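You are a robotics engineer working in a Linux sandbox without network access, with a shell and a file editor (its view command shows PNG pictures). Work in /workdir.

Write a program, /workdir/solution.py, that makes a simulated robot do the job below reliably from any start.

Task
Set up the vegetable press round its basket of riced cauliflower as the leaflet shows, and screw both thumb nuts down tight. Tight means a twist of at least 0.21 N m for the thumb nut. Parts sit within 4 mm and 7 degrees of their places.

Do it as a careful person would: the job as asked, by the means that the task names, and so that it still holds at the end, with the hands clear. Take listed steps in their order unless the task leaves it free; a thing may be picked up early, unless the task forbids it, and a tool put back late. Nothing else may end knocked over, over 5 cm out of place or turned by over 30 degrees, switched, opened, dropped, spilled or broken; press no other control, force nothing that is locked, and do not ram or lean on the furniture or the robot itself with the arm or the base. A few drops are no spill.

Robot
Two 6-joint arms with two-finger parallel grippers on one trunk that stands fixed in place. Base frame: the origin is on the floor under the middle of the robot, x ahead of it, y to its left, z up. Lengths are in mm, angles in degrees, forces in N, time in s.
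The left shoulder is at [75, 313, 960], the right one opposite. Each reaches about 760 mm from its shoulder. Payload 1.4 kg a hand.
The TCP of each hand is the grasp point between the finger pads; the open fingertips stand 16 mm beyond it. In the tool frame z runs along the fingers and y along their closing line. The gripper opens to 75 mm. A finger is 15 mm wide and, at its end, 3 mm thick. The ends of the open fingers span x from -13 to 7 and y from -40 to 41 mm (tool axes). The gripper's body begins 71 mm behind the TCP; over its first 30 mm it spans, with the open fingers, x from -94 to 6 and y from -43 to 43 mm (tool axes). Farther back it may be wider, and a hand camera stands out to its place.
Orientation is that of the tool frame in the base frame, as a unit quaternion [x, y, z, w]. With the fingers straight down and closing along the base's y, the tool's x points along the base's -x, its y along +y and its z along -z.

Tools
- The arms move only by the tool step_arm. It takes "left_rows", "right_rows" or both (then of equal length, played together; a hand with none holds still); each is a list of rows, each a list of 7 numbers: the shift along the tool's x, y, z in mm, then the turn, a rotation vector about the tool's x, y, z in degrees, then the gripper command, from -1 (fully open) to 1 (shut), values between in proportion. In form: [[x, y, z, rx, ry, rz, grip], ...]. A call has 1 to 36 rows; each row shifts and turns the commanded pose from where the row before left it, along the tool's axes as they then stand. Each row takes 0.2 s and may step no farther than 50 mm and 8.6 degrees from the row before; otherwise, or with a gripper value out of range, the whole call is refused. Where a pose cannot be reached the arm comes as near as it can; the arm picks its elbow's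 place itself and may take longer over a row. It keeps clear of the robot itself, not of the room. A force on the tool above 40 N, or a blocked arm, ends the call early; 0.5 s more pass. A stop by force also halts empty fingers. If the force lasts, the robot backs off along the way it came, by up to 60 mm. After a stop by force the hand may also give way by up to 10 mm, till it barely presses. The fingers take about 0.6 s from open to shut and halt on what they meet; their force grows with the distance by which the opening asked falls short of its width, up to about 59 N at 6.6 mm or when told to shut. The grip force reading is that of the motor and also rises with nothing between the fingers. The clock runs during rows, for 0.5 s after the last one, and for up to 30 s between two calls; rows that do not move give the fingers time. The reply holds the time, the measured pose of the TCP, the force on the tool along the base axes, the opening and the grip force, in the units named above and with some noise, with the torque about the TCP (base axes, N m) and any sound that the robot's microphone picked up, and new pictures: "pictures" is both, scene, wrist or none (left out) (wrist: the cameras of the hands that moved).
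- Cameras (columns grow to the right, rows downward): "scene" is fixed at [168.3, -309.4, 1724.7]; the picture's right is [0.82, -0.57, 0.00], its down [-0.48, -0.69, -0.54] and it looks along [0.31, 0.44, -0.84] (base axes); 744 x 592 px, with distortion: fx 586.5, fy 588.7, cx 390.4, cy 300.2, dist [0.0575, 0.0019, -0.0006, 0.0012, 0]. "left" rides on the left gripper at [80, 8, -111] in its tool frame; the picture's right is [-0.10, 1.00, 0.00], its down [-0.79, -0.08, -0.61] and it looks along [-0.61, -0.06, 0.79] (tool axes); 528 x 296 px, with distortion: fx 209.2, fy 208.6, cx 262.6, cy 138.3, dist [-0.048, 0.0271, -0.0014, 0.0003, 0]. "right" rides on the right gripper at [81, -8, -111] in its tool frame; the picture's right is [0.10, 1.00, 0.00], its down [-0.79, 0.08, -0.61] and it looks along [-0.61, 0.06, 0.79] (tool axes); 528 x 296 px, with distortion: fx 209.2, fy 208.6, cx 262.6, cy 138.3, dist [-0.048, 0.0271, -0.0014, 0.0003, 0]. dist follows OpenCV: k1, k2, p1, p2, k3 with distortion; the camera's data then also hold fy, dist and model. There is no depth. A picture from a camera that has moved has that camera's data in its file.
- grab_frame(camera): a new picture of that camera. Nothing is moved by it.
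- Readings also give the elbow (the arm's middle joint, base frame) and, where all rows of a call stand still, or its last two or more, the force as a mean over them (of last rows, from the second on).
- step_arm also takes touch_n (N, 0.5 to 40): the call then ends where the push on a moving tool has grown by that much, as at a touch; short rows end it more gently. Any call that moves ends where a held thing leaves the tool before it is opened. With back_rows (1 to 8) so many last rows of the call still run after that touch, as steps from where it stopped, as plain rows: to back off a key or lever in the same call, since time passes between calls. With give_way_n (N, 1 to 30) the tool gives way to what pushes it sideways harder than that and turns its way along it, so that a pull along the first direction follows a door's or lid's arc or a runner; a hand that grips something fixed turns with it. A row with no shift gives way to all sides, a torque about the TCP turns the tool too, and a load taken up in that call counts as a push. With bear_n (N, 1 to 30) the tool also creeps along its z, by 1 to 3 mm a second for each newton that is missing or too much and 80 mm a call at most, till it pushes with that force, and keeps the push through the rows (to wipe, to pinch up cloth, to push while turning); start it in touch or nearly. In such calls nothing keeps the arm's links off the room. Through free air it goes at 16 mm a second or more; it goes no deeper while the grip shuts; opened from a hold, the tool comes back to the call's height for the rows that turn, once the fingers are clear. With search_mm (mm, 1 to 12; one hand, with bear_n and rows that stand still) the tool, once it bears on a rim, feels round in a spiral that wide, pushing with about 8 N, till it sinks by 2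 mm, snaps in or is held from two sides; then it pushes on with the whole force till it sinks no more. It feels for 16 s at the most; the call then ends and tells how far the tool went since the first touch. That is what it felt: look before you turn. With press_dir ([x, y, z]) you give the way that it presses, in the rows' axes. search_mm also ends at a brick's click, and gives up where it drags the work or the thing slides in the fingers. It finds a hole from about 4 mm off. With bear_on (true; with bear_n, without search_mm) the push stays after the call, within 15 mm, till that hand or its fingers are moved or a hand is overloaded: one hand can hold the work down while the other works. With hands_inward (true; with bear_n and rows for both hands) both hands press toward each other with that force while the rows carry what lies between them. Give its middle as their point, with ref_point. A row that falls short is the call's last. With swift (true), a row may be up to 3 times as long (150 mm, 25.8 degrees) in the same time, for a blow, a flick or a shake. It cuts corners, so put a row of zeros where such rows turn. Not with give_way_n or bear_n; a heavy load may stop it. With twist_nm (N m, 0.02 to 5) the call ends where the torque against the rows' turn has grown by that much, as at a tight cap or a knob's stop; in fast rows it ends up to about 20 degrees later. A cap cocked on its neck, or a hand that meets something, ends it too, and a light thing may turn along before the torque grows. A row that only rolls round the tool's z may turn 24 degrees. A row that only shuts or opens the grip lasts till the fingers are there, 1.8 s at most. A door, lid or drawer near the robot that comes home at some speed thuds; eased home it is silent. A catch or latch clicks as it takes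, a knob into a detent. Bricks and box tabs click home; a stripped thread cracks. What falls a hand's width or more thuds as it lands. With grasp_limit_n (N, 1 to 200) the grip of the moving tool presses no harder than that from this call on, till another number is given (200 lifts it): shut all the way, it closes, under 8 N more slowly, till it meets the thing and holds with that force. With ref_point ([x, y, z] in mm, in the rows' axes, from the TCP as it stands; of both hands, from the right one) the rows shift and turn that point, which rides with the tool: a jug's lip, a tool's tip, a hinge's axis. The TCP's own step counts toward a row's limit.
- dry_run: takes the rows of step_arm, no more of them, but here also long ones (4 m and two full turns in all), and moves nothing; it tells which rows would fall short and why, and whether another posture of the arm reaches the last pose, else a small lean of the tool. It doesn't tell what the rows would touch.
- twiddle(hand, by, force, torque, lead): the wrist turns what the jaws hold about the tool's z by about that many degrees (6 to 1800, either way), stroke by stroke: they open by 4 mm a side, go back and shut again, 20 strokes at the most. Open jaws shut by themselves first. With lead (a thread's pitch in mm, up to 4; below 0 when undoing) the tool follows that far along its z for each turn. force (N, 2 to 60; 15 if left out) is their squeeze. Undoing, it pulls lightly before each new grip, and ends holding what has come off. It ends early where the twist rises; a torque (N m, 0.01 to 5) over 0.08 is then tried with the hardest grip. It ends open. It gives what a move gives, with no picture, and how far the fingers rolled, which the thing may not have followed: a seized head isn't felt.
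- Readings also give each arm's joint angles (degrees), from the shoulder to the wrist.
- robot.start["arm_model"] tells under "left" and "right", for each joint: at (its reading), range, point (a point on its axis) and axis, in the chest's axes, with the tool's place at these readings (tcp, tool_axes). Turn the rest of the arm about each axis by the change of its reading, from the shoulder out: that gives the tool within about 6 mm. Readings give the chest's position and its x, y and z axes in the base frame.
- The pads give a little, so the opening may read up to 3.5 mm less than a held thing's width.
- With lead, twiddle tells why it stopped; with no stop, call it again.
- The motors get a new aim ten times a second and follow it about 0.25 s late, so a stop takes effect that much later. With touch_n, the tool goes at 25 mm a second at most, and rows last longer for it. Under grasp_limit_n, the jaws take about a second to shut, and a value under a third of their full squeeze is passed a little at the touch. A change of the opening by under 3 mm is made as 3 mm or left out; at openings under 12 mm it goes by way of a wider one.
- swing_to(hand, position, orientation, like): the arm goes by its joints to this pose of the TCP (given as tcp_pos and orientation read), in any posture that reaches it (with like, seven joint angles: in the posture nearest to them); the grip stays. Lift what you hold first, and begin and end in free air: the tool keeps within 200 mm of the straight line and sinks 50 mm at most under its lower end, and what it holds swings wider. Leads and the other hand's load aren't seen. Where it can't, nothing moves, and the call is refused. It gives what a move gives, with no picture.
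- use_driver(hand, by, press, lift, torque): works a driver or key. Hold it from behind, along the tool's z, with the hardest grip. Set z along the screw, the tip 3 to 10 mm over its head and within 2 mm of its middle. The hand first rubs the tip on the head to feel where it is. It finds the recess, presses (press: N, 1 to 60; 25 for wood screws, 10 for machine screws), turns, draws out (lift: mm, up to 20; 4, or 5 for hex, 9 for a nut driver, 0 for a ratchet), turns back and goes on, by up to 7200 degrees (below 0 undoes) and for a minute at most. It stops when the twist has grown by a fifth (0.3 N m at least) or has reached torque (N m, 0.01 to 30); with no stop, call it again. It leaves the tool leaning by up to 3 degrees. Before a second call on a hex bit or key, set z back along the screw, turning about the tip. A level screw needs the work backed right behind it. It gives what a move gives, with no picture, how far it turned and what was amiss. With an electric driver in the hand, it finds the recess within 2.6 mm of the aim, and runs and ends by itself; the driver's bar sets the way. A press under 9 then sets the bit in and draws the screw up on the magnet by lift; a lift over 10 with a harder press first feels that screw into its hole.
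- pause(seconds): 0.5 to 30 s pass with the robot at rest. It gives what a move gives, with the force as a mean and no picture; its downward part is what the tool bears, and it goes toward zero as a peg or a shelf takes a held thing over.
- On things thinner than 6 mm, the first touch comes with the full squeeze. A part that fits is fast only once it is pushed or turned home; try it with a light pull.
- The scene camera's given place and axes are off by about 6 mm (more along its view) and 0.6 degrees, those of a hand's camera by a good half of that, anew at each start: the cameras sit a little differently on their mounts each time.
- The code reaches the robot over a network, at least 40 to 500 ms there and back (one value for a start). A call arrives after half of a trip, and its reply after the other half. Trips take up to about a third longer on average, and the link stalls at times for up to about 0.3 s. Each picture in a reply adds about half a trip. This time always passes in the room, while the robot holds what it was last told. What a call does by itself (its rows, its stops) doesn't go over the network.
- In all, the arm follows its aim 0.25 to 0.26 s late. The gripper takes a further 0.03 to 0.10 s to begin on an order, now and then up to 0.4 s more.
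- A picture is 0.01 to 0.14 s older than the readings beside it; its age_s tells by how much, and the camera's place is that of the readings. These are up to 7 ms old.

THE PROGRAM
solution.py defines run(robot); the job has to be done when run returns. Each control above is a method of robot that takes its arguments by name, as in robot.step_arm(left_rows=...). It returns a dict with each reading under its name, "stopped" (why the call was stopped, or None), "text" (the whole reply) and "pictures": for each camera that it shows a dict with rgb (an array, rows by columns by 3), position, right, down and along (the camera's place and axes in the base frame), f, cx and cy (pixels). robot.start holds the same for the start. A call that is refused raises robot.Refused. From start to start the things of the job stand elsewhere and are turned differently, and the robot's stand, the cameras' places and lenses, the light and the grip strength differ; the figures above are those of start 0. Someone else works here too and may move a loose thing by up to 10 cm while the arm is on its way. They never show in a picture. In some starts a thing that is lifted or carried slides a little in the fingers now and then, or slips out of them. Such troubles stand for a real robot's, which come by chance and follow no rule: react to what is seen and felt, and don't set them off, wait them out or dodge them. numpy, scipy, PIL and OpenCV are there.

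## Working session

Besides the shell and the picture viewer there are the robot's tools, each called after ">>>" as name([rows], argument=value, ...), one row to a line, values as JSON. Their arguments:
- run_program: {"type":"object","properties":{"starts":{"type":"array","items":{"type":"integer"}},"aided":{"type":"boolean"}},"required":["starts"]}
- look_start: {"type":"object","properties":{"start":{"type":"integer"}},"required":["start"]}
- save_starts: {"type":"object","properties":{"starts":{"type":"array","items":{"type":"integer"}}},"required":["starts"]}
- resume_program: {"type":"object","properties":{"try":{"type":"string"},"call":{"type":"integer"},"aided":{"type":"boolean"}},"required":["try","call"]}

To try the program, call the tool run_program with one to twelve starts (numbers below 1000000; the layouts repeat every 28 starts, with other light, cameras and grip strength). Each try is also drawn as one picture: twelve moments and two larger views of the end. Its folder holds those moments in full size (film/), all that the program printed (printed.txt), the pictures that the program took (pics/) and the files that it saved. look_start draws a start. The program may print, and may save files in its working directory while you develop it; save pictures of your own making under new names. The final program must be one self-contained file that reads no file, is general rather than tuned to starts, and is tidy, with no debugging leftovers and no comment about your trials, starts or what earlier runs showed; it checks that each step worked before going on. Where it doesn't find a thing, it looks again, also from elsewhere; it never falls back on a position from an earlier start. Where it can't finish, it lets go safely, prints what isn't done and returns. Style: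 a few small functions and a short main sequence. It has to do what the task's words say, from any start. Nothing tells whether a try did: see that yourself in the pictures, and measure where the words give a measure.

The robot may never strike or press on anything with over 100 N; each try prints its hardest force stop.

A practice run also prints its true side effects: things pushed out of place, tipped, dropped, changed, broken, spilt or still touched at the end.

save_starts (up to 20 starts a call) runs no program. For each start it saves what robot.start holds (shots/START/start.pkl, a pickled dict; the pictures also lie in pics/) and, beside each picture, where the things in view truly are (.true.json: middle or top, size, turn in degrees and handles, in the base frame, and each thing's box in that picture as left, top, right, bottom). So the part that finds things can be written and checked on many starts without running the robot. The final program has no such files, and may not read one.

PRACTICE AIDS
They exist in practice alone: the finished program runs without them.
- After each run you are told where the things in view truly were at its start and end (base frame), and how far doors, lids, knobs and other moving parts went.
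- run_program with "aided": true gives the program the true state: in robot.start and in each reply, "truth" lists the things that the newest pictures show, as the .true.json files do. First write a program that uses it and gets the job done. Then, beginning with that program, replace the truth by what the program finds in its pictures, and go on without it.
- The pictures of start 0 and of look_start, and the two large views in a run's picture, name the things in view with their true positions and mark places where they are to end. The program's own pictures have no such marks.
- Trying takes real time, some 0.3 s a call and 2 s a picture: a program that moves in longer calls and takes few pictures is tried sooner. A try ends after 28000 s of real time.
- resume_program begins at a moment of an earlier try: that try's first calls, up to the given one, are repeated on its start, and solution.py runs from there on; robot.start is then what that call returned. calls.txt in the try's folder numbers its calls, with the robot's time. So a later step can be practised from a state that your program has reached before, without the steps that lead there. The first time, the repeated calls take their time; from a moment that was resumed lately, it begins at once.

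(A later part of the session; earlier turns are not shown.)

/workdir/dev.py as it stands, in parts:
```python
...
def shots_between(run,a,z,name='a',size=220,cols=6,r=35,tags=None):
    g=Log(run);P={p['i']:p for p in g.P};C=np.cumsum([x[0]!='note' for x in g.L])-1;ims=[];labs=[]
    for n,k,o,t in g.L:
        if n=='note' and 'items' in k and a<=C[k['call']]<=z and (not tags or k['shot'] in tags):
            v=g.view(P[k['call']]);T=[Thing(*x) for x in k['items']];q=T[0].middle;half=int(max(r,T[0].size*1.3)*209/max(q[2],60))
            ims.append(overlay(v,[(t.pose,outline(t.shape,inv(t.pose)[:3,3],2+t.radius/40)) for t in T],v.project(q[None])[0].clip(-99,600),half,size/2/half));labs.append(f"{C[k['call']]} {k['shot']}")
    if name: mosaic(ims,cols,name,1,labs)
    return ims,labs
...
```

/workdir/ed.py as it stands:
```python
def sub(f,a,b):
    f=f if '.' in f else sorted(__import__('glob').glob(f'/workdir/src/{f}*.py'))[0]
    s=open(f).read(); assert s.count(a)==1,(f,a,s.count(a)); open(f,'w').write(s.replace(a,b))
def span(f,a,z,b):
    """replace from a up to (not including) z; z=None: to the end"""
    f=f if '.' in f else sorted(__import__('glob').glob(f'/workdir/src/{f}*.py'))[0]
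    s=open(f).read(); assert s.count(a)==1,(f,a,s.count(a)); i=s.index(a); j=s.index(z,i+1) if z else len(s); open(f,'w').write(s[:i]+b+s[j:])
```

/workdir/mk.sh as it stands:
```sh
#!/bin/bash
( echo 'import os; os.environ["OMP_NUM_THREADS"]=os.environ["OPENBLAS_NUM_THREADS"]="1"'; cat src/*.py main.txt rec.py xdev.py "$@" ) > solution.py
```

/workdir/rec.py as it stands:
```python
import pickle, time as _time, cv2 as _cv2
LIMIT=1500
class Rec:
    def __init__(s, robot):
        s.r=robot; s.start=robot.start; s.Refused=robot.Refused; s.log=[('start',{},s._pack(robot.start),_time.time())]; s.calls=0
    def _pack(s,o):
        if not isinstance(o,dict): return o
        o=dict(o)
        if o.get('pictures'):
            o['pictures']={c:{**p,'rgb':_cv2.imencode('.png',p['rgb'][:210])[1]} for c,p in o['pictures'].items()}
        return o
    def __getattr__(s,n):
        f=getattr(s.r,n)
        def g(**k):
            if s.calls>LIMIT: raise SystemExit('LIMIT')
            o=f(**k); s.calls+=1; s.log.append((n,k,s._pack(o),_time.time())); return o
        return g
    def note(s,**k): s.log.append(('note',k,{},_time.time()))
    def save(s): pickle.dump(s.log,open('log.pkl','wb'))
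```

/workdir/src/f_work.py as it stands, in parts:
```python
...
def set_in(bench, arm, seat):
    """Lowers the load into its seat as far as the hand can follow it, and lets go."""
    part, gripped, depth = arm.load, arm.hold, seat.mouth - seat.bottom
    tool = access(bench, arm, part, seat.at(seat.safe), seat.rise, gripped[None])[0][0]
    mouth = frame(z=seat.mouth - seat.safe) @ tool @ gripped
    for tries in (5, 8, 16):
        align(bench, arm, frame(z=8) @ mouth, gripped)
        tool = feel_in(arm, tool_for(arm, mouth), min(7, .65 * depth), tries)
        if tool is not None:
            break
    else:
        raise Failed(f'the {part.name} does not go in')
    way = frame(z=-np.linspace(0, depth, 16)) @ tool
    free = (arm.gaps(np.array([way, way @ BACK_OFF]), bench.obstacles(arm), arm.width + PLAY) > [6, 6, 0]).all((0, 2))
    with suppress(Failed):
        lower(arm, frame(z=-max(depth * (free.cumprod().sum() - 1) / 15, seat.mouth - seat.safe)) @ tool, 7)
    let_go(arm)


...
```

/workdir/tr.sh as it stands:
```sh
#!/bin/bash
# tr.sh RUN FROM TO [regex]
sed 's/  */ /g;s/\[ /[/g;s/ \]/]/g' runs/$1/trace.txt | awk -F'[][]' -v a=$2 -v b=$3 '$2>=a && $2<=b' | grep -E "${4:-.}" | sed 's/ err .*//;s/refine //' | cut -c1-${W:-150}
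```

```bash
cd /workdir && python - <<'E'
from ed import *
sub('f','for tries in (5, 8, 16):','for tries, share in (5, .6), (8, .42), (16, .3):')
sub('f','min(7, .65 * depth), tries)','min(7, share * depth), tries)')
E
W=200 ./tr.sh 039_start381 1142 1800 | cut -c1-130 | awk 'NR%2==1' | head -60
```

```text
[1142] sits_at 0.48 [0.44 0.47] d [-0.4 1.7 0.3] [-0.5 0.5 -0.] lean 0.7
[1148] stroke left 30 140 False -0.02 0.05
[1158] stroke left 30 140 False -0.04 0.04
[1168] stroke left 30 140 False 0.03 0.04
[1176] stroke left 30 140 False -0.07 0.02
[1184] stroke left 30 140 False -0.06 0.04
[1192] stroke left 30 140 False -0.01 0.06
[1203] stroke left 30 140 False 0.03 0.05
[1214] sits_at 0.44 [0.43 0.41] d [-0.7 0.2 -0.1] [2.7 0.9 -0.] lean 2.8
[1240] stroke right 65 80 False 0.01 0.07
[1260] stroke right 65 80 False -0.03 0.07
[1277] stroke right 65 80 False 0.01 0.05
[1298] stroke right 65 80 False -0.01 0.07
[1313] stroke right 65 80 False 0.01 0.07
[1330] stroke right 65 80 False -0.03 0.09
[1350] stroke right 65 80 False 0.05 0.06
[1368] stroke right 65 80 False 0.02 0.06
[1386] stroke right 65 80 False 0.01 0.08
[1407] stroke right 65 80 False 0.01 0.02
[1426] stroke right 65 80 False -0.01 0.04
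[1450] stroke right 65 80 False -0.05 -0.01
[1490] stroke left 30 145 False 0.04 0.04 0.07 0.03 -0.01 0.02 0.05 -0.01 0.07 0.05 0.03 0.07 0.04 0.05 0.05 0.08 0.06 0.07 0.02 0
[1554] stroke left 30 145 False 0.00 0.03 0.07 0.07 0.03 0.03 0.14 0.04 0.07 0.08 0.05 0.05 0.06 0.05 0.01 0.08 0.03 0.07 0.04 0.0
[1597] stroke left 30 40 True 0.03 0.10 0.13 0.12 0.13 0.11 0.15 0.90
[1629] stroke right 60 70 False 0.08 0.06 0.13 0.07 0.11 0.10 0.11 0.09 0.13 0.12 0.11 0.05 0.06 0.09
[1669] stroke right 60 70 False 0.03 0.13 0.12 0.09 0.08 0.07 0.17 0.11 0.12 0.10 0.15 0.13 0.10 0.16
[1711] stroke right 60 70 False 0.00 0.15 0.13 0.13 0.18 0.10 0.20 0.12 0.17 0.15 0.16 0.10 0.11 0.21
[1730] sits_at 0.49 [0.48 0.45] d [0.1 -0.2 -0.7] [-0.2 0.6 -0.] lean 0.6
```

```bash
cd /workdir && ./mk.sh y1.py && python -c "import solution"
```

```text
(no output)
```

>>> run_program(starts=[347,351,357,360,361,362,363,377])

```text
start 347: the program ran to its end; ended at 1745 s after 1100 calls; force stops 0; side effects: none; picture: runs/040_start347/film.png
truly, at the start (base frame, mm): press base middle [431.0, 91.0, 857.0], turned -78.0 degrees; drip pan middle [473.0, 450.0, 760.0], turned -83.0 degrees; drain grid middle [271.0, 442.0, 760.0], turned -1.0 degrees; press basket middle [561.0, -183.0, 785.0], turned -85.0 degrees; press plate middle [412.0, -197.0, 765.0], turned -85.0 degrees; pusher block middle [302.0, 279.0, 778.0], turned -83.0 degrees; cross bar middle [446.0, -323.0, 757.0], turned 166.0 degrees; spring middle [580.0, 318.0, 758.0], turned 118.0 degrees; spring collar middle [446.0, 284.0, 752.0], turned 165.0 degrees; spring middle [656.0, -101.0, 758.0], turned 10.0 degrees; spring collar middle [512.0, -64.0, 752.0], turned 14.0 degrees;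 thumb nut middle [382.0, 283.0, 758.0], turned -83.0 degrees; thumb nut middle [373.0, -95.0, 758.0], turned -153.0 degrees; parts board middle [400.0, 386.0, 751.0], turned -83.0 degrees; parts board middle [477.0, -196.0, 751.0], turned -85.0 degrees; press leaflet middle [696.0, 396.0, 873.0], turned -83.0 degrees
truly, at the end (base frame, mm): press base middle [431.0, 91.0, 857.0], turned -78.0 degrees; drip pan middle [430.0, 90.0, 782.0], turned 103.0 degrees; drain grid middle [431.0, 91.0, 785.0], turned -38.0 degrees; press basket middle [432.0, 90.0, 816.0], turned -48.0 degrees; press plate middle [432.0, 91.0, 846.0], turned -131.0 degrees; pusher block middle [433.0, 92.0, 869.0], turned 11.0 degrees; cross bar middle [431.0, 91.0, 908.0], turned -78.0 degrees; spring middle [412.0, 184.0, 935.0], turned 96.0 degrees; spring collar middle [412.0, 184.0, 957.0], turned -125.0 degrees; spring middle [451.0, -2.0, 934.0], turned 31.0 degrees; spring collar middle [451.0, -2.0, 957.0], turned -56.0 degrees; thumb nut middle [411.0, 184.0, 972.0], turned -17.0 degrees; thumb nut middle [450.0, -2.0, 972.0], turned -44.0 degrees; parts board middle [400.0, 386.0, 751.0], turned -83.0 degrees; parts board middle [477.0, -196.0, 751.0], turned -85.0 degrees
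[1099] done

start 351: the program ran to its end; ended at 1735 s after 960 calls; force stops 0; side effects: none; picture: runs/040_start351/film.png
truly, at the start (base frame, mm): press base middle [316.0, 176.0, 857.0], turned -1.0 degrees; drip pan middle [452.0, 538.0, 760.0], turned -88.0 degrees; drain grid middle [254.0, 551.0, 760.0], turned 94.0 degrees; press basket middle [576.0, -124.0, 782.0], turned -166.0 degrees; press plate middle [325.0, -119.0, 765.0], turned -89.0 degrees; pusher block middle [232.0, 390.0, 778.0], turned -25.0 degrees; cross bar middle [392.0, -222.0, 757.0], turned 1.0 degrees; spring middle [481.0, 407.0, 766.0], turned 149.0 degrees; spring collar middle [413.0, 353.0, 752.0], turned -180.0 degrees; spring middle [573.0, -9.0, 748.0], turned 95.0 degrees; spring collar middle [330.0, 16.0, 750.0], turned -140.0 degrees; thumb nut middle [366.0, 358.0, 758.0], turned -168.0 degrees; thumb nut middle [234.0, -7.0, 758.0], turned 61.0 degrees; parts board middle [390.0, -122.0, 751.0], turned -89.0 degrees; parts board middle [374.0, 481.0, 751.0], turned -88.0 degrees
truly, at the end (base frame, mm): press base middle [316.0, 176.0, 857.0], turned -1.0 degrees; drip pan middle [317.0, 175.0, 782.0], turned 165.0 degrees; drain grid middle [316.0, 174.0, 785.0], turned 66.0 degrees; press basket middle [315.0, 173.0, 816.0], turned -126.0 degrees; press plate middle [316.0, 174.0, 846.0], turned -110.0 degrees; pusher block middle [317.0, 174.0, 869.0], turned -75.0 degrees; cross bar middle [316.0, 175.0, 908.0], turned 179.0 degrees; spring middle [411.0, 173.0, 935.0], turned 157.0 degrees; spring collar middle [411.0, 173.0, 957.0], turned 176.0 degrees; thumb nut middle [411.0, 174.0, 972.0], turned -158.0 degrees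; parts board middle [374.0, 481.0, 751.0], turned -88.0 degrees; parts board middle [390.0, -122.0, 751.0], turned -89.0 degrees
[959] done

start 357: the program ran to its end; ended at 1967 s after 1035 calls; force stops 0; side effects: none; picture: runs/040_start357/film.png
truly, at the start (base frame, mm): press base middle [446.0, 108.0, 857.0], turned 14.0 degrees; drip pan middle [509.0, 453.0, 760.0], turned -88.0 degrees; drain grid middle [309.0, 542.0, 759.0], turned -11.0 degrees; press basket middle [612.0, -188.0, 784.0], turned 109.0 degrees; press plate middle [382.0, -190.0, 765.0], turned -88.0 degrees; pusher block middle [285.0, 312.0, 778.0], turned -85.0 degrees; cross bar middle [539.0, -325.0, 757.0], turned 178.0 degrees; spring middle [569.0, 343.0, 766.0], turned 144.0 degrees; spring collar middle [463.0, 302.0, 752.0], turned -32.0 degrees; spring middle [633.0, -97.0, 758.0], turned 49.0 degrees; spring collar middle [426.0, -91.0, 752.0], turned -64.0 degrees; thumb nut middle [403.0, 295.0, 758.0], turned -88.0 degrees; thumb nut middle [320.0, -99.0, 758.0], turned -43.0 degrees; parts board middle [447.0, -194.0, 751.0], turned -88.0 degrees; parts board middle [431.0, 396.0, 751.0], turned -88.0 degrees
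truly, at the end (base frame, mm): press base middle [446.0, 108.0, 857.0], turned 14.0 degrees; drip pan middle [445.0, 108.0, 782.0], turned -30.0 degrees; drain grid middle [445.0, 108.0, 785.0], turned 30.0 degrees; press basket middle [446.0, 108.0, 816.0], turned 176.0 degrees; press plate middle [447.0, 109.0, 846.0], turned -88.0 degrees; pusher block middle [448.0, 109.0, 869.0], turned -73.0 degrees; cross bar middle [445.0, 107.0, 908.0], turned -166.0 degrees; spring middle [537.0, 132.0, 935.0], turned 116.0 degrees; spring collar middle [354.0, 84.0, 957.0], turned 3.0 degrees; spring middle [353.0, 84.0, 934.0], turned 87.0 degrees; spring collar middle [538.0, 131.0, 957.0], turned -37.0 degrees; thumb nut middle [538.0, 132.0, 972.0], turned -156.0 degrees; thumb nut middle [354.0, 85.0, 972.0], turned 56.0 degrees; parts board middle [431.0, 396.0, 751.0], turned -88.0 degrees; parts board middle [447.0, -194.0, 751.0], turned -88.0 degrees
[1034] done

start 360: the program ran to its end; ended at 1898 s after 1066 calls; force stops 0; side effects: none; picture: runs/040_start360/film.png
truly, at the start (base frame, mm): press base middle [434.0, 165.0, 857.0], turned -91.0 degrees; drip pan middle [496.0, 514.0, 760.0], turned -91.0 degrees; drain grid middle [278.0, 555.0, 760.0], turned 102.0 degrees; press basket middle [493.0, -145.0, 785.0], turned -128.0 degrees; press plate middle [339.0, -124.0, 765.0], turned -91.0 degrees; pusher block middle [265.0, 435.0, 778.0], turned 130.0 degrees; cross bar middle [323.0, -273.0, 755.0], turned -175.0 degrees; spring middle [587.0, 317.0, 758.0], turned 11.0 degrees; spring collar middle [462.0, 332.0, 752.0], turned 164.0 degrees; spring middle [590.0, -8.0, 758.0], turned 16.0 degrees; spring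 collar middle [427.0, -12.0, 752.0], turned 116.0 degrees; thumb nut middle [318.0, 358.0, 758.0], turned 12.0 degrees; thumb nut middle [375.0, 27.0, 756.0], turned -170.0 degrees; parts board middle [404.0, -130.0, 751.0], turned -91.0 degrees; parts board middle [415.0, 460.0, 751.0], turned -91.0 degrees
truly, at the end (base frame, mm): press base middle [435.0, 165.0, 857.0], turned -91.0 degrees; drip pan middle [434.0, 164.0, 782.0], turned 42.0 degrees; drain grid middle [436.0, 165.0, 785.0], turned -24.0 degrees; press basket middle [436.0, 165.0, 816.0], turned -62.0 degrees; press plate middle [435.0, 165.0, 846.0], turned -28.0 degrees; pusher block middle [434.0, 165.0, 869.0], turned 21.0 degrees; cross bar middle [435.0, 164.0, 908.0], turned -91.0 degrees; spring middle [437.0, 259.0, 935.0], turned 34.0 degrees; spring collar middle [437.0, 260.0, 957.0], turned -159.0 degrees; spring middle [432.0, 70.0, 934.0], turned 38.0 degrees; spring collar middle [433.0, 70.0, 957.0], turned 84.0 degrees; thumb nut middle [433.0, 70.0, 972.0], turned 153.0 degrees; thumb nut middle [436.0, 260.0, 972.0], turned -6.0 degrees; parts board middle [415.0, 460.0, 751.0], turned -91.0 degrees; parts board middle [404.0, -130.0, 751.0], turned -91.0 degrees
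[1065] done

start 361: the program ran to its end; ended at 1698 s after 1059 calls; force stops 0; side effects: none; picture: runs/040_start361/film.png
truly, at the start (base frame, mm): press base middle [433.0, 54.0, 857.0], turned -94.0 degrees; drip pan middle [531.0, 410.0, 760.0], turned -96.0 degrees; drain grid middle [353.0, 511.0, 760.0], turned 18.0 degrees; press basket middle [495.0, -237.0, 785.0], turned -122.0 degrees; press plate middle [318.0, -211.0, 765.0], turned -96.0 degrees; pusher block middle [306.0, 372.0, 778.0], turned -87.0 degrees; cross bar middle [331.0, -361.0, 756.0], turned 162.0 degrees; spring middle [616.0, 284.0, 748.0], turned -5.0 degrees; spring collar middle [494.0, 257.0, 752.0], turned 118.0 degrees; spring middle [580.0, -112.0, 758.0], turned 27.0 degrees; spring collar middle [302.0, -85.0, 752.0], turned -63.0 degrees; thumb nut middle [400.0, 223.0, 754.0], turned -28.0 degrees; thumb nut middle [247.0, -106.0, 758.0], turned 74.0 degrees; parts board middle [445.0, 364.0, 751.0], turned -96.0 degrees; parts board middle [382.0, -223.0, 751.0], turned -96.0 degrees
truly, at the end (base frame, mm): press base middle [433.0, 54.0, 857.0], turned -94.0 degrees; drip pan middle [432.0, 53.0, 782.0], turned 44.0 degrees; drain grid middle [433.0, 53.0, 785.0], turned -55.0 degrees; press basket middle [434.0, 54.0, 816.0], turned -42.0 degrees; press plate middle [433.0, 53.0, 846.0], turned 170.0 degrees; pusher block middle [433.0, 52.0, 869.0], turned -22.0 degrees; cross bar middle [432.0, 54.0, 908.0], turned -94.0 degrees; spring middle [440.0, 147.0, 934.0], turned 93.0 degrees; spring collar middle [439.0, 148.0, 957.0], turned 120.0 degrees; spring middle [426.0, -41.0, 935.0], turned 31.0 degrees; spring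 collar middle [426.0, -42.0, 957.0], turned -101.0 degrees; thumb nut middle [426.0, -41.0, 972.0], turned 30.0 degrees; thumb nut middle [440.0, 148.0, 972.0], turned -87.0 degrees; parts board middle [382.0, -223.0, 751.0], turned -96.0 degrees; parts board middle [445.0, 364.0, 751.0], turned -96.0 degrees
[1058] done

start 362: the program ran to its end; ended at 1652 s after 1091 calls; force stops 0; side effects: none; picture: runs/040_start362/film.png
truly, at the start (base frame, mm): press base middle [411.0, 99.0, 857.0], turned 9.0 degrees; drip pan middle [517.0, 433.0, 760.0], turned -89.0 degrees; drain grid middle [303.0, 461.0, 760.0], turned -155.0 degrees; press basket middle [589.0, -254.0, 785.0], turned 100.0 degrees; press plate middle [383.0, -209.0, 765.0], turned -89.0 degrees; pusher block middle [330.0, 280.0, 778.0], turned -89.0 degrees; cross bar middle [413.0, -357.0, 755.0], turned -3.0 degrees; spring middle [538.0, 323.0, 766.0], turned -151.0 degrees; spring collar middle [485.0, 278.0, 752.0], turned -89.0 degrees; spring middle [543.0, -81.0, 766.0], turned 51.0 degrees; spring collar middle [398.0, -70.0, 749.0], turned 110.0 degrees; thumb nut middle [395.0, 262.0, 758.0], turned 129.0 degrees; thumb nut middle [340.0, -81.0, 758.0], turned 153.0 degrees; parts board middle [438.0, 377.0, 751.0], turned -89.0 degrees; parts board middle [448.0, -213.0, 751.0], turned -89.0 degrees
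truly, at the end (base frame, mm): press base middle [411.0, 99.0, 857.0], turned 9.0 degrees; drip pan middle [410.0, 99.0, 782.0], turned -65.0 degrees; drain grid middle [410.0, 98.0, 785.0], turned 142.0 degrees; press basket middle [411.0, 99.0, 816.0], turned 154.0 degrees; press plate middle [412.0, 99.0, 846.0], turned 45.0 degrees; pusher block middle [412.0, 98.0, 869.0], turned 123.0 degrees; cross bar middle [411.0, 100.0, 908.0], turned 9.0 degrees; spring middle [505.0, 113.0, 935.0], turned -160.0 degrees; spring collar middle [505.0, 114.0, 957.0], turned -68.0 degrees; spring middle [318.0, 83.0, 934.0], turned 96.0 degrees; spring collar middle [318.0, 84.0, 957.0], turned 70.0 degrees; thumb nut middle [505.0, 115.0, 972.0], turned 175.0 degrees; thumb nut middle [317.0, 84.0, 972.0], turned -125.0 degrees; parts board middle [438.0, 377.0, 751.0], turned -89.0 degrees; parts board middle [448.0, -213.0, 751.0], turned -89.0 degrees
[1090] done

start 363: the program ran to its end; ended at 1810 s after 1000 calls; force stops 0; side effects: none; picture: runs/040_start363/film.png
truly, at the start (base frame, mm): press base middle [402.0, 58.0, 857.0], turned -85.0 degrees; drip pan middle [451.0, 418.0, 760.0], turned -87.0 degrees; drain grid middle [256.0, 501.0, 759.0], turned -122.0 degrees; press basket middle [562.0, -211.0, 785.0], turned 117.0 degrees; press plate middle [344.0, -229.0, 765.0], turned -87.0 degrees; pusher block middle [259.0, 352.0, 778.0], turned -35.0 degrees; cross bar middle [439.0, -328.0, 757.0], turned 4.0 degrees; spring middle [533.0, 288.0, 766.0], turned 67.0 degrees; spring collar middle [425.0, 262.0, 752.0], turned -87.0 degrees; spring middle [518.0, -124.0, 766.0], turned -87.0 degrees; spring collar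 middle [248.0, -94.0, 749.0], turned -65.0 degrees; thumb nut middle [252.0, 198.0, 754.0], turned -15.0 degrees; thumb nut middle [319.0, -135.0, 758.0], turned -69.0 degrees; parts board middle [375.0, 359.0, 751.0], turned -87.0 degrees; parts board middle [410.0, -230.0, 751.0], turned -87.0 degrees; press leaflet middle [672.0, 369.0, 873.0], turned -85.0 degrees
truly, at the end (base frame, mm): press base middle [402.0, 58.0, 857.0], turned -85.0 degrees; drip pan middle [401.0, 58.0, 782.0], turned 99.0 degrees; drain grid middle [403.0, 59.0, 785.0], turned 138.0 degrees; press basket middle [403.0, 59.0, 816.0], turned 175.0 degrees; press plate middle [402.0, 60.0, 846.0], turned -7.0 degrees; pusher block middle [401.0, 60.0, 869.0], turned -121.0 degrees; cross bar middle [403.0, 58.0, 908.0], turned 95.0 degrees; spring middle [392.0, 153.0, 935.0], turned 40.0 degrees; spring collar middle [393.0, 153.0, 957.0], turned -27.0 degrees; spring middle [410.0, -36.0, 934.0], turned -105.0 degrees; spring collar middle [411.0, -36.0, 957.0], turned -132.0 degrees; thumb nut middle [393.0, 152.0, 972.0], turned 41.0 degrees; thumb nut middle [411.0, -37.0, 972.0], turned -23.0 degrees; parts board middle [375.0, 359.0, 751.0], turned -87.0 degrees; parts board middle [409.0, -230.0, 751.0], turned -87.0 degrees
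[999] done

start 377: the program ran to its end; ended at 1834 s after 1079 calls; force stops 0; side effects: none; picture: runs/040_start377/film.png
truly, at the start (base frame, mm): press base middle [426.0, 58.0, 857.0], turned -167.0 degrees; drip pan middle [505.0, 391.0, 760.0], turned -92.0 degrees; drain grid middle [298.0, 484.0, 760.0], turned 87.0 degrees; press basket middle [543.0, -263.0, 785.0], turned -1.0 degrees; press plate middle [332.0, -242.0, 765.0], turned -92.0 degrees; pusher block middle [294.0, 323.0, 778.0], turned -170.0 degrees; cross bar middle [418.0, -408.0, 754.0], turned 6.0 degrees; spring middle [503.0, 268.0, 766.0], turned 51.0 degrees; spring collar middle [468.0, 218.0, 752.0], turned 105.0 degrees; spring middle [589.0, -173.0, 748.0], turned -88.0 degrees; spring collar middle [257.0, -114.0, 752.0], turned -36.0 degrees; thumb nut middle [388.0, 241.0, 758.0], turned -92.0 degrees; thumb nut middle [405.0, -100.0, 754.0], turned 132.0 degrees; parts board middle [422.0, 340.0, 751.0], turned -92.0 degrees; parts board middle [397.0, -249.0, 751.0], turned -92.0 degrees; press leaflet middle [717.0, 355.0, 873.0], turned -90.0 degrees
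truly, at the end (base frame, mm): press base middle [426.0, 58.0, 857.0], turned -167.0 degrees; drip pan middle [426.0, 59.0, 782.0], turned -15.0 degrees; drain grid middle [427.0, 59.0, 785.0], turned 0.0 degrees; press basket middle [428.0, 59.0, 816.0], turned 20.0 degrees; press plate middle [428.0, 58.0, 846.0], turned -104.0 degrees; pusher block middle [429.0, 57.0, 869.0], turned 22.0 degrees; cross bar middle [426.0, 58.0, 908.0], turned 12.0 degrees; spring middle [519.0, 78.0, 935.0], turned -11.0 degrees; spring collar middle [519.0, 78.0, 957.0], turned 104.0 degrees; spring middle [334.0, 37.0, 934.0], turned 161.0 degrees; spring collar middle [334.0, 37.0, 957.0], turned -18.0 degrees; thumb nut middle [333.0, 38.0, 972.0], turned 108.0 degrees; thumb nut middle [519.0, 79.0, 972.0], turned 141.0 degrees; parts board middle [396.0, -249.0, 751.0], turned -92.0 degrees; parts board middle [423.0, 340.0, 751.0], turned -92.0 degrees
[203] Trying again: the press plate has slipped out of the fingers.
[1078] done
```

View /workdir/runs/040_start351/film.png

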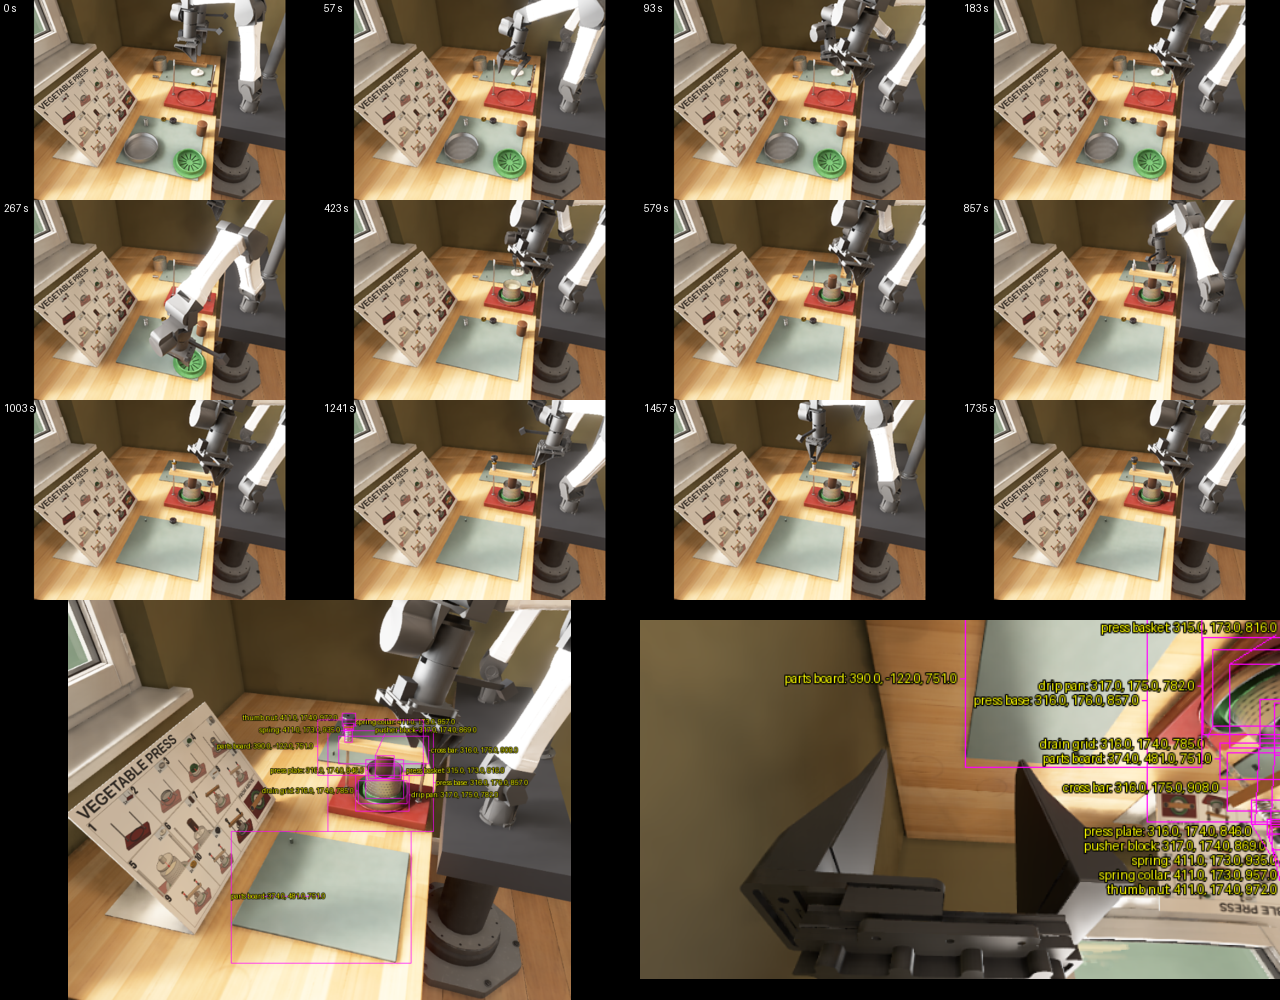

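```bash
cd /workdir; ls runs/040_start351 runs/040_start351/film; W=110 ./tr.sh 040_start351 900 1000; rm -rf src_040; cp -r src src_040; cp main.txt src_040/; df -h . | tail -1
```

```text
runs/040_start351:
calls.txt
ck
film
film.png
log.pkl
pics
printed.txt
solution.py
trace.txt

runs/040_start351/film:
00_0s.png
01_57s.png
02_93s.png
03_183s.png
04_267s.png
05_423s.png
06_579s.png
07_857s.png
08_1003s.png
09_1241s.png
10_1457s.png
11_1735s.png
[914] stroke left 5 235 False 0.00 0.06 0.12 0.09 0.14 0.07 0.08 0.10 0.04 0.11 0.12 0.05 0.06 0.13 0.09 0.09 
[953] stroke left 5 165 True 0.04 0.14 0.13 0.15 0.13 0.20 0.14 0.16 0.07 0.19 0.13 0.13 0.17 0.15 0.11 0.20 0
[959] sits_at 0.46 [0.55 0.33] d [-0.1 0.5 0.6] [-1. 2.6 0.] lean 2.8
[959] done
/dev/vda        252G  9.8G   72G  12% /
```

```bash
cd /workdir && W=110 ./tr.sh 040_start351 640 960 'sits_at|True' ; python -c "
from dev import *
shots_between('040_start351',780,960,size=250,cols=4,r=60,tags=['sits_at'])"
```

```text
[670] sits_at 0.43 [0.38 0.44] d [-0.9 0.3 -0.3] [-0.7 2.2 0.] lean 2.3
[731] sits_at 0.39 [0.4 0.35] d [-0.2 0.9 -0.1] [-1.5 1.3 0.] lean 2.0
[856] stroke left 5 55 True -0.04 0.10 0.11 0.09 0.10 0.11 0.11 0.15 0.11 0.10 0.51
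[862] sits_at 0.38 [0.47 0.24] d [-0.9 0.4 -2.1] [-1.1 1.4 -0.] lean 1.8
[953] stroke left 5 165 True 0.04 0.14 0.13 0.15 0.13 0.20 0.14 0.16 0.07 0.19 0.13 0.13 0.17 0.15 0.11 0.20 0
[959] sits_at 0.46 [0.55 0.33] d [-0.1 0.5 0.6] [-1. 2.6 0.] lean 2.8
```

View /workdir/v/a.png

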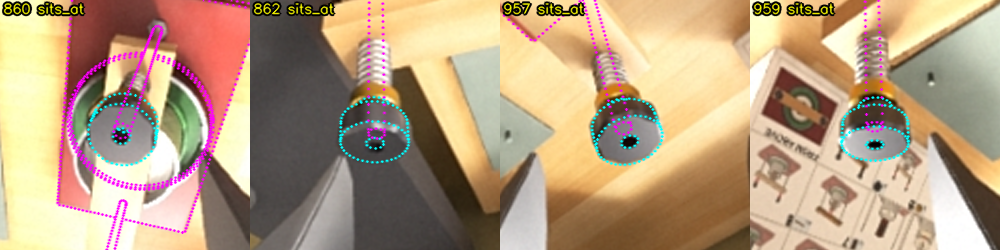

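```bash
cd /workdir && cat src/c_sight.py
```

```text
# ---------------------------------------------------------------- matching shapes to pictures

def hidden(shape, points, eye):
    """Which points the solids hide from the eye, all in the shape's frame."""
    rays = eye - points + 1e-6
    covered = np.zeros(points.shape[:-1], bool)

    def between(axis, low, high):
        a, b = (low + .15 - points[..., axis]) / rays[..., axis], (high - .15 - points[..., axis]) / rays[..., axis]
        return np.minimum(a, b), np.maximum(a, b)

    def within(x, radius):
        start, square = points[..., :2] - [x, 0], (rays[..., :2] ** 2).sum(-1)
        middle = -(start * rays[..., :2]).sum(-1) / square
        half = np.sqrt(np.maximum(middle ** 2 - ((start ** 2).sum(-1) - radius ** 2) / square, 0))
        return middle - half, middle + half

    for solid in shape:
        if isinstance(solid, Box):
            spans, bore = [between(0, -solid.half_x, solid.half_x), between(1, -solid.half_y, solid.half_y)], (9, 9)
        else:
            spans, bore = [within(solid.x, solid.radius - .15)], within(solid.x, solid.bore + .15)
        enter, leave = np.swapaxes(spans + [between(2, solid.low, solid.high)], 0, 1)
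        enter, leave = enter.max(0).clip(0), leave.min(0).clip(None, 1)
        covered |= (leave > enter) & ((bore[0] > enter) | (bore[1] < leave))
    return covered


def straight(a, b, spacing):
    """Points along an edge, each followed by the edge's direction."""
    a, b = np.array(a, float), np.array(b, float)
    count = 1 + int(norm(b - a) / spacing)
    return np.c_[a + np.outer((np.arange(count) + .5) / count, b - a), np.tile((b - a) / norm(b - a), (count, 1))]


def circle(x, radius, z, spacing):
    around = np.linspace(0, 2 * np.pi, max(10, int(2 * np.pi * radius / spacing)), False)
    cos, sin = np.cos(around), np.sin(around)
    return np.stack([x + radius * cos, radius * sin, 0 * cos + z, -sin, cos, 0 * cos], 1)


def outline(shape, eye, spacing):
    """The edges of a shape that the eye can see."""
    edges = []
    for solid in shape:
        levels = solid.low, solid.high
        if isinstance(solid, Box):
            posts = np.array([[1, 1], [-1, 1], [-1, -1], [1, -1]]) * solid[:2]
            edges += [straight([*a, z], [*b, z], spacing) for a, b in zip(posts, np.roll(posts, 1, 0)) for z in levels]
        else:
            towards = eye[:2] - [solid.x, 0]
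            sides = np.radians(heading(towards)) + np.array([1, -1]) * np.arccos(min(1, solid.radius / norm(towards)))
            posts = np.c_[solid.x + solid.radius * np.cos(sides), solid.radius * np.sin(sides)]
            edges += [circle(solid.x, solid.radius, z, spacing) for z in np.linspace(*levels, solid.rings)]
            edges += [circle(solid.x, solid.bore, z, spacing) for z in levels if solid.bore]
        edges += [straight([*post, solid.low], [*post, solid.high], spacing) for post in posts]
    edges = np.vstack(edges)
    return edges[~hidden(shape, edges[:, :3], eye)]


def finger_outline(width):
    edges = []
    for side in (1, -1):
        outer = [[FRONT, side * (width / 2 + thickness), z] for z, thickness, _ in BLADE[:-1]]
        inner = [[back, side * width / 2, z] for z, _, back in BLADE[:-1]]
        chain = outer[::-1] + [[FRONT, side * width / 2, BLADE[0, 0]]] + inner
        edges += [straight(a, b, 2) for a, b in zip(chain, chain[1:])]
    return np.vstack(edges)


def sample(image, pixels):
    if not pixels.size:
        return np.zeros(pixels.shape[:-1] + image.shape[2:])
    grid = pixels.reshape(-1, pixels.shape[-2], 2).astype(np.float32)
    values = [cv2.remap(image, part, None, cv2.INTER_LINEAR) for part in np.array_split(grid, 1 + len(grid) // 30000)]
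    return np.concatenate(values).reshape(pixels.shape[:-1] + image.shape[2:])


# Warmth, pinkness, lightness and mottling of each thing: their usual values and their spreads.
TONES = np.float32([[39, 13, -52, 0], [52, -91, 39, 0], [0, 65, 0, 0], [0, 0, 0, 65]]).T
COLOURS = {
    'table': ((45, 0, -6, -107), (11, 4, 38, 33)),
    'board': ((3, -10, -15, -117), (3.5, 2.7, 30, 33)),
    'base': ((41, 44, -69, -102), (17, 17, 41, 54)),
    'clutter': ((14, -2, -40, -80), (20, 14, 46, 120)),
    'drain grid': ((12, -56, -30, -26), (7, 12, 34, 63)),
    'drip pan': ((3, 0, -20, -107), (5.5, 4.7, 45, 52)),
    'basket': ((20, -4, -60, -74), (9.5, 3.6, 24, 36)),
    'press plate': ((10, -1, 28, -106), (4.4, 2.5, 30, 40)),
    'pusher block': ((28, 10, -88, -104), (10, 3.8, 40, 50)),
    'cross bar': ((48, 4, -62, -106), (6, 3, 40, 44)),
    'spring': ((11, 1, -51, 51), (7, 2.8, 28, 20)),
    'collar': ((58, -16, -36, 46), (27, 7.4, 65, 46)),
    'thumb nut': ((2, 2, -100, -28), (8, 3.3, 38, 52)),
}
BACKGROUND = 'table', 'board', 'base', 'clutter', 'drain grid'


def tones_of(colours):
    """Turns red, green, blue and mottling into measures that change little with the light."""
    return np.log((colours + 15) / (370 - colours)) @ TONES


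def density(tones, names):
    """How common these tones are on the named things."""
    total = 0
    for usual, spread in (np.float32(COLOURS[name]) for name in names):
        total += (1 + (tones - usual) ** 2 @ spread ** -2 / 6) ** -5 / spread.prod()
    return total


class View:
    """A picture from a hand's camera, with the arm's readings at that moment."""

    def __init__(self, arm, picture):
        self.arm, self.picture, self.width = arm, picture, arm.width
        self.joints, self.error, self.other_arm = arm.joints, np.zeros(6), arm.other.balls(arm.other.pose, arm.other.width)
        rgb = picture['rgb'][:204]
        lab = cv2.cvtColor(np.float32(rgb) / 255, cv2.COLOR_RGB2Lab)
        mottling = cv2.morphologyEx(cv2.GaussianBlur(abs(lab - cv2.medianBlur(lab, 5))[..., 0], (0, 0), 1), cv2.MORPH_OPEN, np.ones((5, 5)))
        self.colours = np.dstack([rgb, 255 * np.tanh(mottling / 2)]).astype(np.uint8)
        self.mask_fingers()
        smooth = cv2.GaussianBlur(lab * np.float32([1, 1.5, 1.5]), (0, 0), .7) / 32
        dx, dy = cv2.Scharr(smooth, -1, 1, 0), cv2.Scharr(smooth, -1, 0, 1)
        xx, xy, yy = (dx * dx).sum(-1), 2 * (dx * dy).sum(-1), (dy * dy).sum(-1)
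        peak = cv2.dilate(xx + yy, np.ones((5, 5))) + 3 * np.median(xx + yy) + 2
        self.tensor, self.field = np.dstack([xx, xy, yy]), np.dstack([(xx - yy) / peak, xy / peak])
        self.fields, self.maps = {}, {}

    def mask_fingers(self):
        self.clear = np.zeros(self.colours.shape[:2], np.uint8)
        self.clear[2:-2, 2:-2] = 1
        for side in (1, -1):
            hull = np.array([[x, side * (self.width / 2 + y), z + 2] for z, thickness, back in BLADE
                             for x in (FRONT + 1, back) for y in (-2, thickness + 3)])
            cv2.fillConvexPoly(self.clear, cv2.convexHull(self.project(carry(inv(self.arm.mount), hull)).astype(np.int32)), 0)

    def coloured_like(self, name):
        """How surely each pixel has the colour of that thing rather than that of the background."""
        if name not in self.maps:
            tones = tones_of(self.colours * self.arm.balance)
            self.maps = {name: density(tones, [name]) / (density(tones, {name, *BACKGROUND}) + 1e-9)}
        return self.maps[name]

    @cached_property
    def pits(self):
        """How plainly each pixel belongs to a small dark hole, and to such a hole in wood."""
        light = cv2.GaussianBlur(np.float32(self.colours[..., 1]), (0, 0), .7)
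        strokes = np.ones((1, 15)), np.ones((15, 1)), np.eye(11), np.eye(11)[::-1]
        rim = np.min([cv2.morphologyEx(light, cv2.MORPH_CLOSE, np.uint8(stroke)) for stroke in strokes], 0)
        pits = np.tanh(4 * (rim - light) / (rim + 25)) ** 2
        warmth, pinkness, *_ = cv2.split(tones_of(cv2.blur(self.colours, (15, 15)) * self.arm.balance))
        return np.dstack([cv2.blur(pits, (3, 3)), cv2.dilate(pits * ((warmth > 20) & (abs(pinkness - 2) < 12)), np.ones((3, 3)))])

    @property
    def camera(self):
        return stepped(self.arm.tool_pose(self.joints) @ self.arm.mount, self.error)

    @camera.setter
    def camera(self, pose):
        self.error = step_between(self.arm.tool_pose(self.joints) @ self.arm.mount, pose)

    def project(self, points):
        """Pixels of points that are given in the camera's frame."""
        lens = self.picture
        k1, k2, p1, p2 = lens['dist'][:4]
        depth = points[..., 2].clip(5)
        x, y = points[..., 0] / depth, points[..., 1] / depth
        square = x * x + y * y
        scale = 1 + square * (k1 + k2 * square) + 2 * (p1 * y + p2 * x)
        return np.stack([lens['f'] * (x * scale + p2 * square) + lens['cx'], lens['fy'] * (y * scale + p1 * square) + lens['cy']], -1)

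    def trace(self, pose, edges):
        """Pixels and normals of the edges of something at that pose in the camera's frame."""
        pixels = self.project(carry(pose, edges[..., :3]))
        along = self.project(carry(pose, edges[..., :3] + edges[..., 3:] / 2)) - pixels + 1e-9
        return pixels, along[..., ::-1] * [1, -1] / norm(along, axis=-1, keepdims=True)

    def support(self, pose, edges, blur, mottled=False):
        """How plainly the picture shows each edge, give or take the blur: 1 at best, 0 by chance."""
        if blur not in self.fields:
            self.fields = {blur: cv2.GaussianBlur(self.field, (0, 0), blur) * np.hypot(1, blur / .9, dtype=np.float32)}
        pixels, normals = self.trace(pose.astype(np.float32), edges.astype(np.float32))
        field, x, y = sample(self.fields[blur], pixels), normals[..., 0], normals[..., 1]
        support = (field[..., 0] * (x * x - y * y) + field[..., 1] * 2 * x * y).clip(-.5, 1)
        return support + sample(self.colours, pixels)[..., 3] / 365 - .5 if mottled else support

    def nearest_edges(self, pixels, normals, reach):
        """How far along each normal the likeliest edge lies, and how much to trust it."""
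        shifts, (x, y) = np.arange(-reach - 1, reach + 1.1, .25), normals.T
        tensors = sample(self.tensor, pixels[:, None] + shifts[:, None] * normals[:, None])
        profile = np.sqrt(abs((tensors * np.c_[x * x, x * y, y * y][:, None]).sum(-1)))
        profile = cv2.GaussianBlur(profile, (9, 1), 1.6)
        before, here, after = profile[:, :-2], profile[:, 1:-1], profile[:, 2:]
        merit = (here > before) * (here >= after) * here / (here + 4) * np.exp(-1.4 * (shifts[1:-1] / reach) ** 2)
        best = np.arange(len(pixels)), merit.argmax(1)
        before, here, after = before[best], here[best], after[best]
        fraction = ((before - after) / (before - 2 * here + after - 1e-6)).clip(-1, 1)
        return shifts[best[1] + 1] + fraction / 8, (merit[best] > 0) * here ** 2 / (here ** 2 + 9)

    def shows(self, points, things):
        """Which points lie in the picture, hidden neither by an arm nor by one of the things."""
        camera, (middles, radii) = self.camera, self.other_arm
        rays, middles = carry(inv(camera), points), carry(inv(camera), middles)
        shown = sample(self.clear, self.project(rays[:, None]))[:, 0] > 0
        rays, points = rays[shown], points[shown]
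        squares, products = (rays ** 2).sum(1, keepdims=True), rays @ middles.T
        share = (products / squares).clip(0, 1)
        covered = (share * (share * squares - 2 * products) < (radii + 2.5) ** 2 - (middles ** 2).sum(1)).any(1)
        for thing in things:
            middle = (inv(camera) @ [*thing.middle, 1])[:3]
            near = middle @ middle - (rays @ middle) ** 2 / squares[:, 0] < thing.size ** 2
            if near.any():
                covered[near] |= hidden(thing.shape, carry(inv(thing.pose), points[near]), (inv(thing.pose) @ camera)[:3, 3])
        shown[shown] = ~covered
        return shown

    def edges(self, thing, things=(), coarse=1):
        """The edges of a thing that are in sight among the other things."""
        edges = outline(thing.shape, (inv(thing.pose) @ self.camera)[:3, 3], coarse * (1 + thing.radius / 30))
        return edges[self.shows(carry(thing.pose, edges[:, :3]), [other for other in things if other is not thing])]


def climb(score, middle, spread, blurs, count=300):
    """Random search for the values with the best score, which narrows as the blur shrinks."""
    scatter = np.diag(np.square(spread))
    for blur in blurs:
        trials = RNG.multivariate_normal(middle, scatter, count)
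        best = trials[np.argsort(-score(trials, blur))[:count // 15]]
        middle, scatter = best.mean(0), .75 * (best - middle).T @ (best - middle) / len(best) + .15 * scatter
    return middle


def fit(sightings, poses_for, values, spread, reaches):
    """Adjusts values until the sighted edges lie on edges of the pictures.

    A sighting is a view and the edges of something in it; poses_for(values) gives each sighting's pose
    in its camera's frame. The spread tells how far from zero each value may be expected.
    """
    values, prior = np.array(values, float), np.diag(np.asarray(spread, float) ** -2)
    for reach in reaches:
        poses = poses_for(values)
        slopes = np.stack([step_between(poses, poses_for(values + nudge)) * 100 for nudge in np.eye(len(values)) / 100], -1)
        rows = [np.zeros((0, len(values) + 2))]
        for (view, edges), pose, slope in zip(sightings, poses, slopes):
            if len(edges):
                pixels, normals = view.trace(pose, edges)
                moved = view.project(carry(stepped(pose, np.eye(6) / 100), edges[:, :3])) - pixels
                rows.append(np.column_stack([(100 * moved * normals).sum(-1).T @ slope, *view.nearest_edges(pixels, normals, reach)]))
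        rows, change = np.vstack(rows), 0 * values
        effect, misses, trust = rows[:, :-2], rows[:, -2], rows[:, -1]
        for _ in range(5):
            weighted = effect.T * trust / (1 + ((misses - effect @ change) / (.3 * reach)) ** 2)
            change = np.linalg.solve(weighted @ effect + prior, weighted @ misses - prior @ values)
        values += change
    return values


def matcher(views, thing, things=(), coarse=2):
    """A function that tells how well the views bear out the thing at poses near its own."""
    sightings = [(view, inv(view.camera), view.edges(thing, things, coarse)) for view in views]
    count = 8 + sum(len(edges) for *_, edges in sightings)
    return lambda poses, blur: sum((view.support(seen @ poses, edges, blur, thing.name == 'spring').sum(-1) for view, seen, edges in sightings if len(edges)),
                                   np.zeros(poses.shape[:-2])) / count


VIEW_SPREAD = np.array([.8, .8, .8, .15, .15, .15])


def refine(views, thing, things, spread, blurs):
    """Moves the thing, within about the spread, to where the views show it; returns how well they do."""
    match, rough = matcher(views, thing, things), Thing(thing.name, thing.pose)
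    nudge = climb(lambda nudges, blur: match(rough.nudged(nudges), blur) - .004 * ((nudges / spread) ** 2).sum(1), np.zeros(6), spread, blurs)
    thing.pose, cameras = rough.nudged(nudge), np.array([view.camera for view in views])
    values = fit([(view, view.edges(thing, things)) for view in views],
                 lambda values: inv(stepped(cameras, values[6:].reshape(-1, 6))) @ rough.nudged(values[:6]),
                 np.r_[nudge, np.zeros(6 * len(views))], np.r_[spread, np.tile(VIEW_SPREAD, len(views) - 1), VIEW_SPREAD / 4], (2, 1.5, 1.5, 1))
    thing.pose = rough.nudged(values[:6])
    return matcher(views, thing, things)(thing.pose, 1)


def anchor(view, landmarks, things):
    """Corrects the pose of the view's camera by where the landmarks appear."""
    camera, poses = view.camera, np.array([landmark.pose for landmark in landmarks])
    view.error = fit([(view, view.edges(landmark, things)) for landmark in landmarks], lambda error: inv(stepped(camera, error)) @ poses,
                     np.zeros(6), VIEW_SPREAD, (4, 4, 3, 2, 1.5, 1.5))


def table_grid(spacing, height):
    x, y = np.mgrid[100:860:spacing, -720:760:spacing]
    return np.dstack([x, y, 0 * x + height]).astype(float)


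def slab_poses(views, name, yaws, allowed=lambda grid: True):
    """The poses in which the top of a slab covers a patch of its colour, the best first."""
    slab = SHAPES[name][0]
    grid, votes, counts = table_grid(8, TABLE + slab.high), 0, .5
    for view in views:
        pixels = view.project(carry(inv(view.camera), grid))
        votes += sample(view.clear, pixels) * (sample(view.coloured_like(name), pixels) * allowed(grid) - .3)
        counts += sample(view.clear, pixels)
    around = np.dstack([*np.mgrid[-240:241:8, -240:241:8], np.zeros((61, 61))])
    masks = [(abs(carry(frame(yaw=-yaw), around)[..., :2]) < slab[:2]).all(-1) for yaw in yaws]
    scores = np.array([cv2.filter2D(votes / counts, -1, mask / mask.sum(), borderType=cv2.BORDER_CONSTANT) for mask in masks])
    if scores.max() < .08:
        raise Failed(f'the {name} is not to be seen')
    turn, row, column = np.unravel_index(np.argsort(-scores, None)[:min((scores > .6 * scores.max()).sum(), 20000)], scores.shape)
    return frame(*grid[row, column, :2].T, TABLE, yaw=yaws[turn])


# ---------------------------------------------------------------- calibration

ERROR_SPREAD = np.array([.4, .6, .6, 2.5, 2.5, 2.5, 2.5, 2.5, 2, .3, .6, .01, 3, 3, 5, .25, .25, .25])


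def slid(pose, values):
    """The pose, slid and turned on the table."""
    return frame(*pose[:3, 3]) @ frame(values[..., 0], values[..., 1], yaw=values[..., 2]) @ frame(*-pose[:3, 3]) @ pose


def slide_into_place(views, thing, spread, blurs, things=()):
    """Slides the thing on the table to where the views show it; returns how well they do."""
    match = matcher(views, thing, things, 3)
    thing.pose = slid(thing.pose, climb(lambda slides, blur: match(slid(thing.pose, slides), blur), np.zeros(3), spread, blurs))
    return match(thing.pose, 1)


def calibrate_colours(arm, views, base):
    """Finds the camera's white balance from the table and the boards beside the base."""
    points = base.pose[:3, 3] + np.transpose(combos(np.arange(-70, 200, 12), np.arange(-400, 400, 12), 0))
    colours = np.vstack([sample(view.colours, view.project(carry(inv(view.camera), points)))[view.shows(points, [base])] for view in views])
    casts = np.float32(np.transpose(combos(np.arange(-20, 21), 0, np.arange(-20, 21), 0))) / 100
    odds = [np.log1p(density(tones_of(colours * np.exp(cast)), ['board', 'table']) * 5e5).mean() - 3 * cast @ cast for cast in casts]
    arm.balance = np.exp(casts[np.argmax(odds)])


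def calibrate_mount(arm, views):
    """Finds where the camera sits from where the fingers appear."""
    shifts = np.stack(combos(np.arange(-10, 11), np.arange(-10, 11), np.arange(-15, 16, 3), 0, 0, 0), 1)
    tools = inv(stepped(arm.read_mount, shifts))
    scores = sum(view.support(tools, finger_outline(view.width)[::3], 1).mean(1) for view in views)
    arm.errors[12:] = shifts[scores.argmax()]
    for view in views:
        view.mask_fingers()


def calibrate_roughly(arm, views, base):
    """Searches for the arm's errors and the base's pose that explain the views; returns that pose."""
    known, edges = arm.errors[6:], [outline(base.shape, (inv(base.pose) @ view.camera)[:3, 3], 25) for view in views]

    def score(trials, blur):
        arm.errors = np.c_[trials[:, :6], np.tile(known, (len(trials), 1))]
        poses = slid(base.pose, trials[:, 6:])
        return np.mean([view.support(inv(view.camera) @ poses, some, blur).mean(1) for view, some in zip(views, edges)], 0)

    best = climb(score, np.zeros(9), np.r_[ERROR_SPREAD[:6], 15, 15, 5], np.repeat([9, 6, 4, 3, 2, 1], 4), 900)
    arm.errors = np.r_[best[:6], known]
    return slid(base.pose, best[6:])


def calibrate(arms, views, landmarks, things, reaches):
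    """Fits the arms' errors and the landmarks' places on the table to all the views."""
    starts = [landmark.pose for landmark in landmarks]
    views = [view for arm in arms for view in views if view.arm is arm]

    def poses_for(values):
        cameras = []
        for arm, errors in zip(arms, values[:36].reshape(2, -1)):
            arm.errors = errors.copy()
            cameras += list(inv(arm.tool_pose(np.array([view.joints for view in views if view.arm is arm])) @ arm.mount))
        for landmark, start, slide in zip(landmarks, starts, values[36:].reshape(-1, 3)):
            landmark.pose = slid(start, slide)
        tools = {arm: inv(arm.mount) for arm in arms}
        return np.concatenate([cameras @ landmark.pose for landmark in landmarks] + [[tools[view.arm] for view in views]])

    sightings = [(view, view.edges(landmark, things)) for landmark in landmarks for view in views]
    sightings += [(view, finger_outline(view.width)[::3]) for view in views]
    values = np.concatenate([arm.errors for arm in arms] + [np.zeros(3 * len(landmarks))])
    poses_for(fit(sightings, poses_for, values, np.r_[ERROR_SPREAD, ERROR_SPREAD, [50, 50, 20] * len(landmarks)] / 5, reaches))
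```

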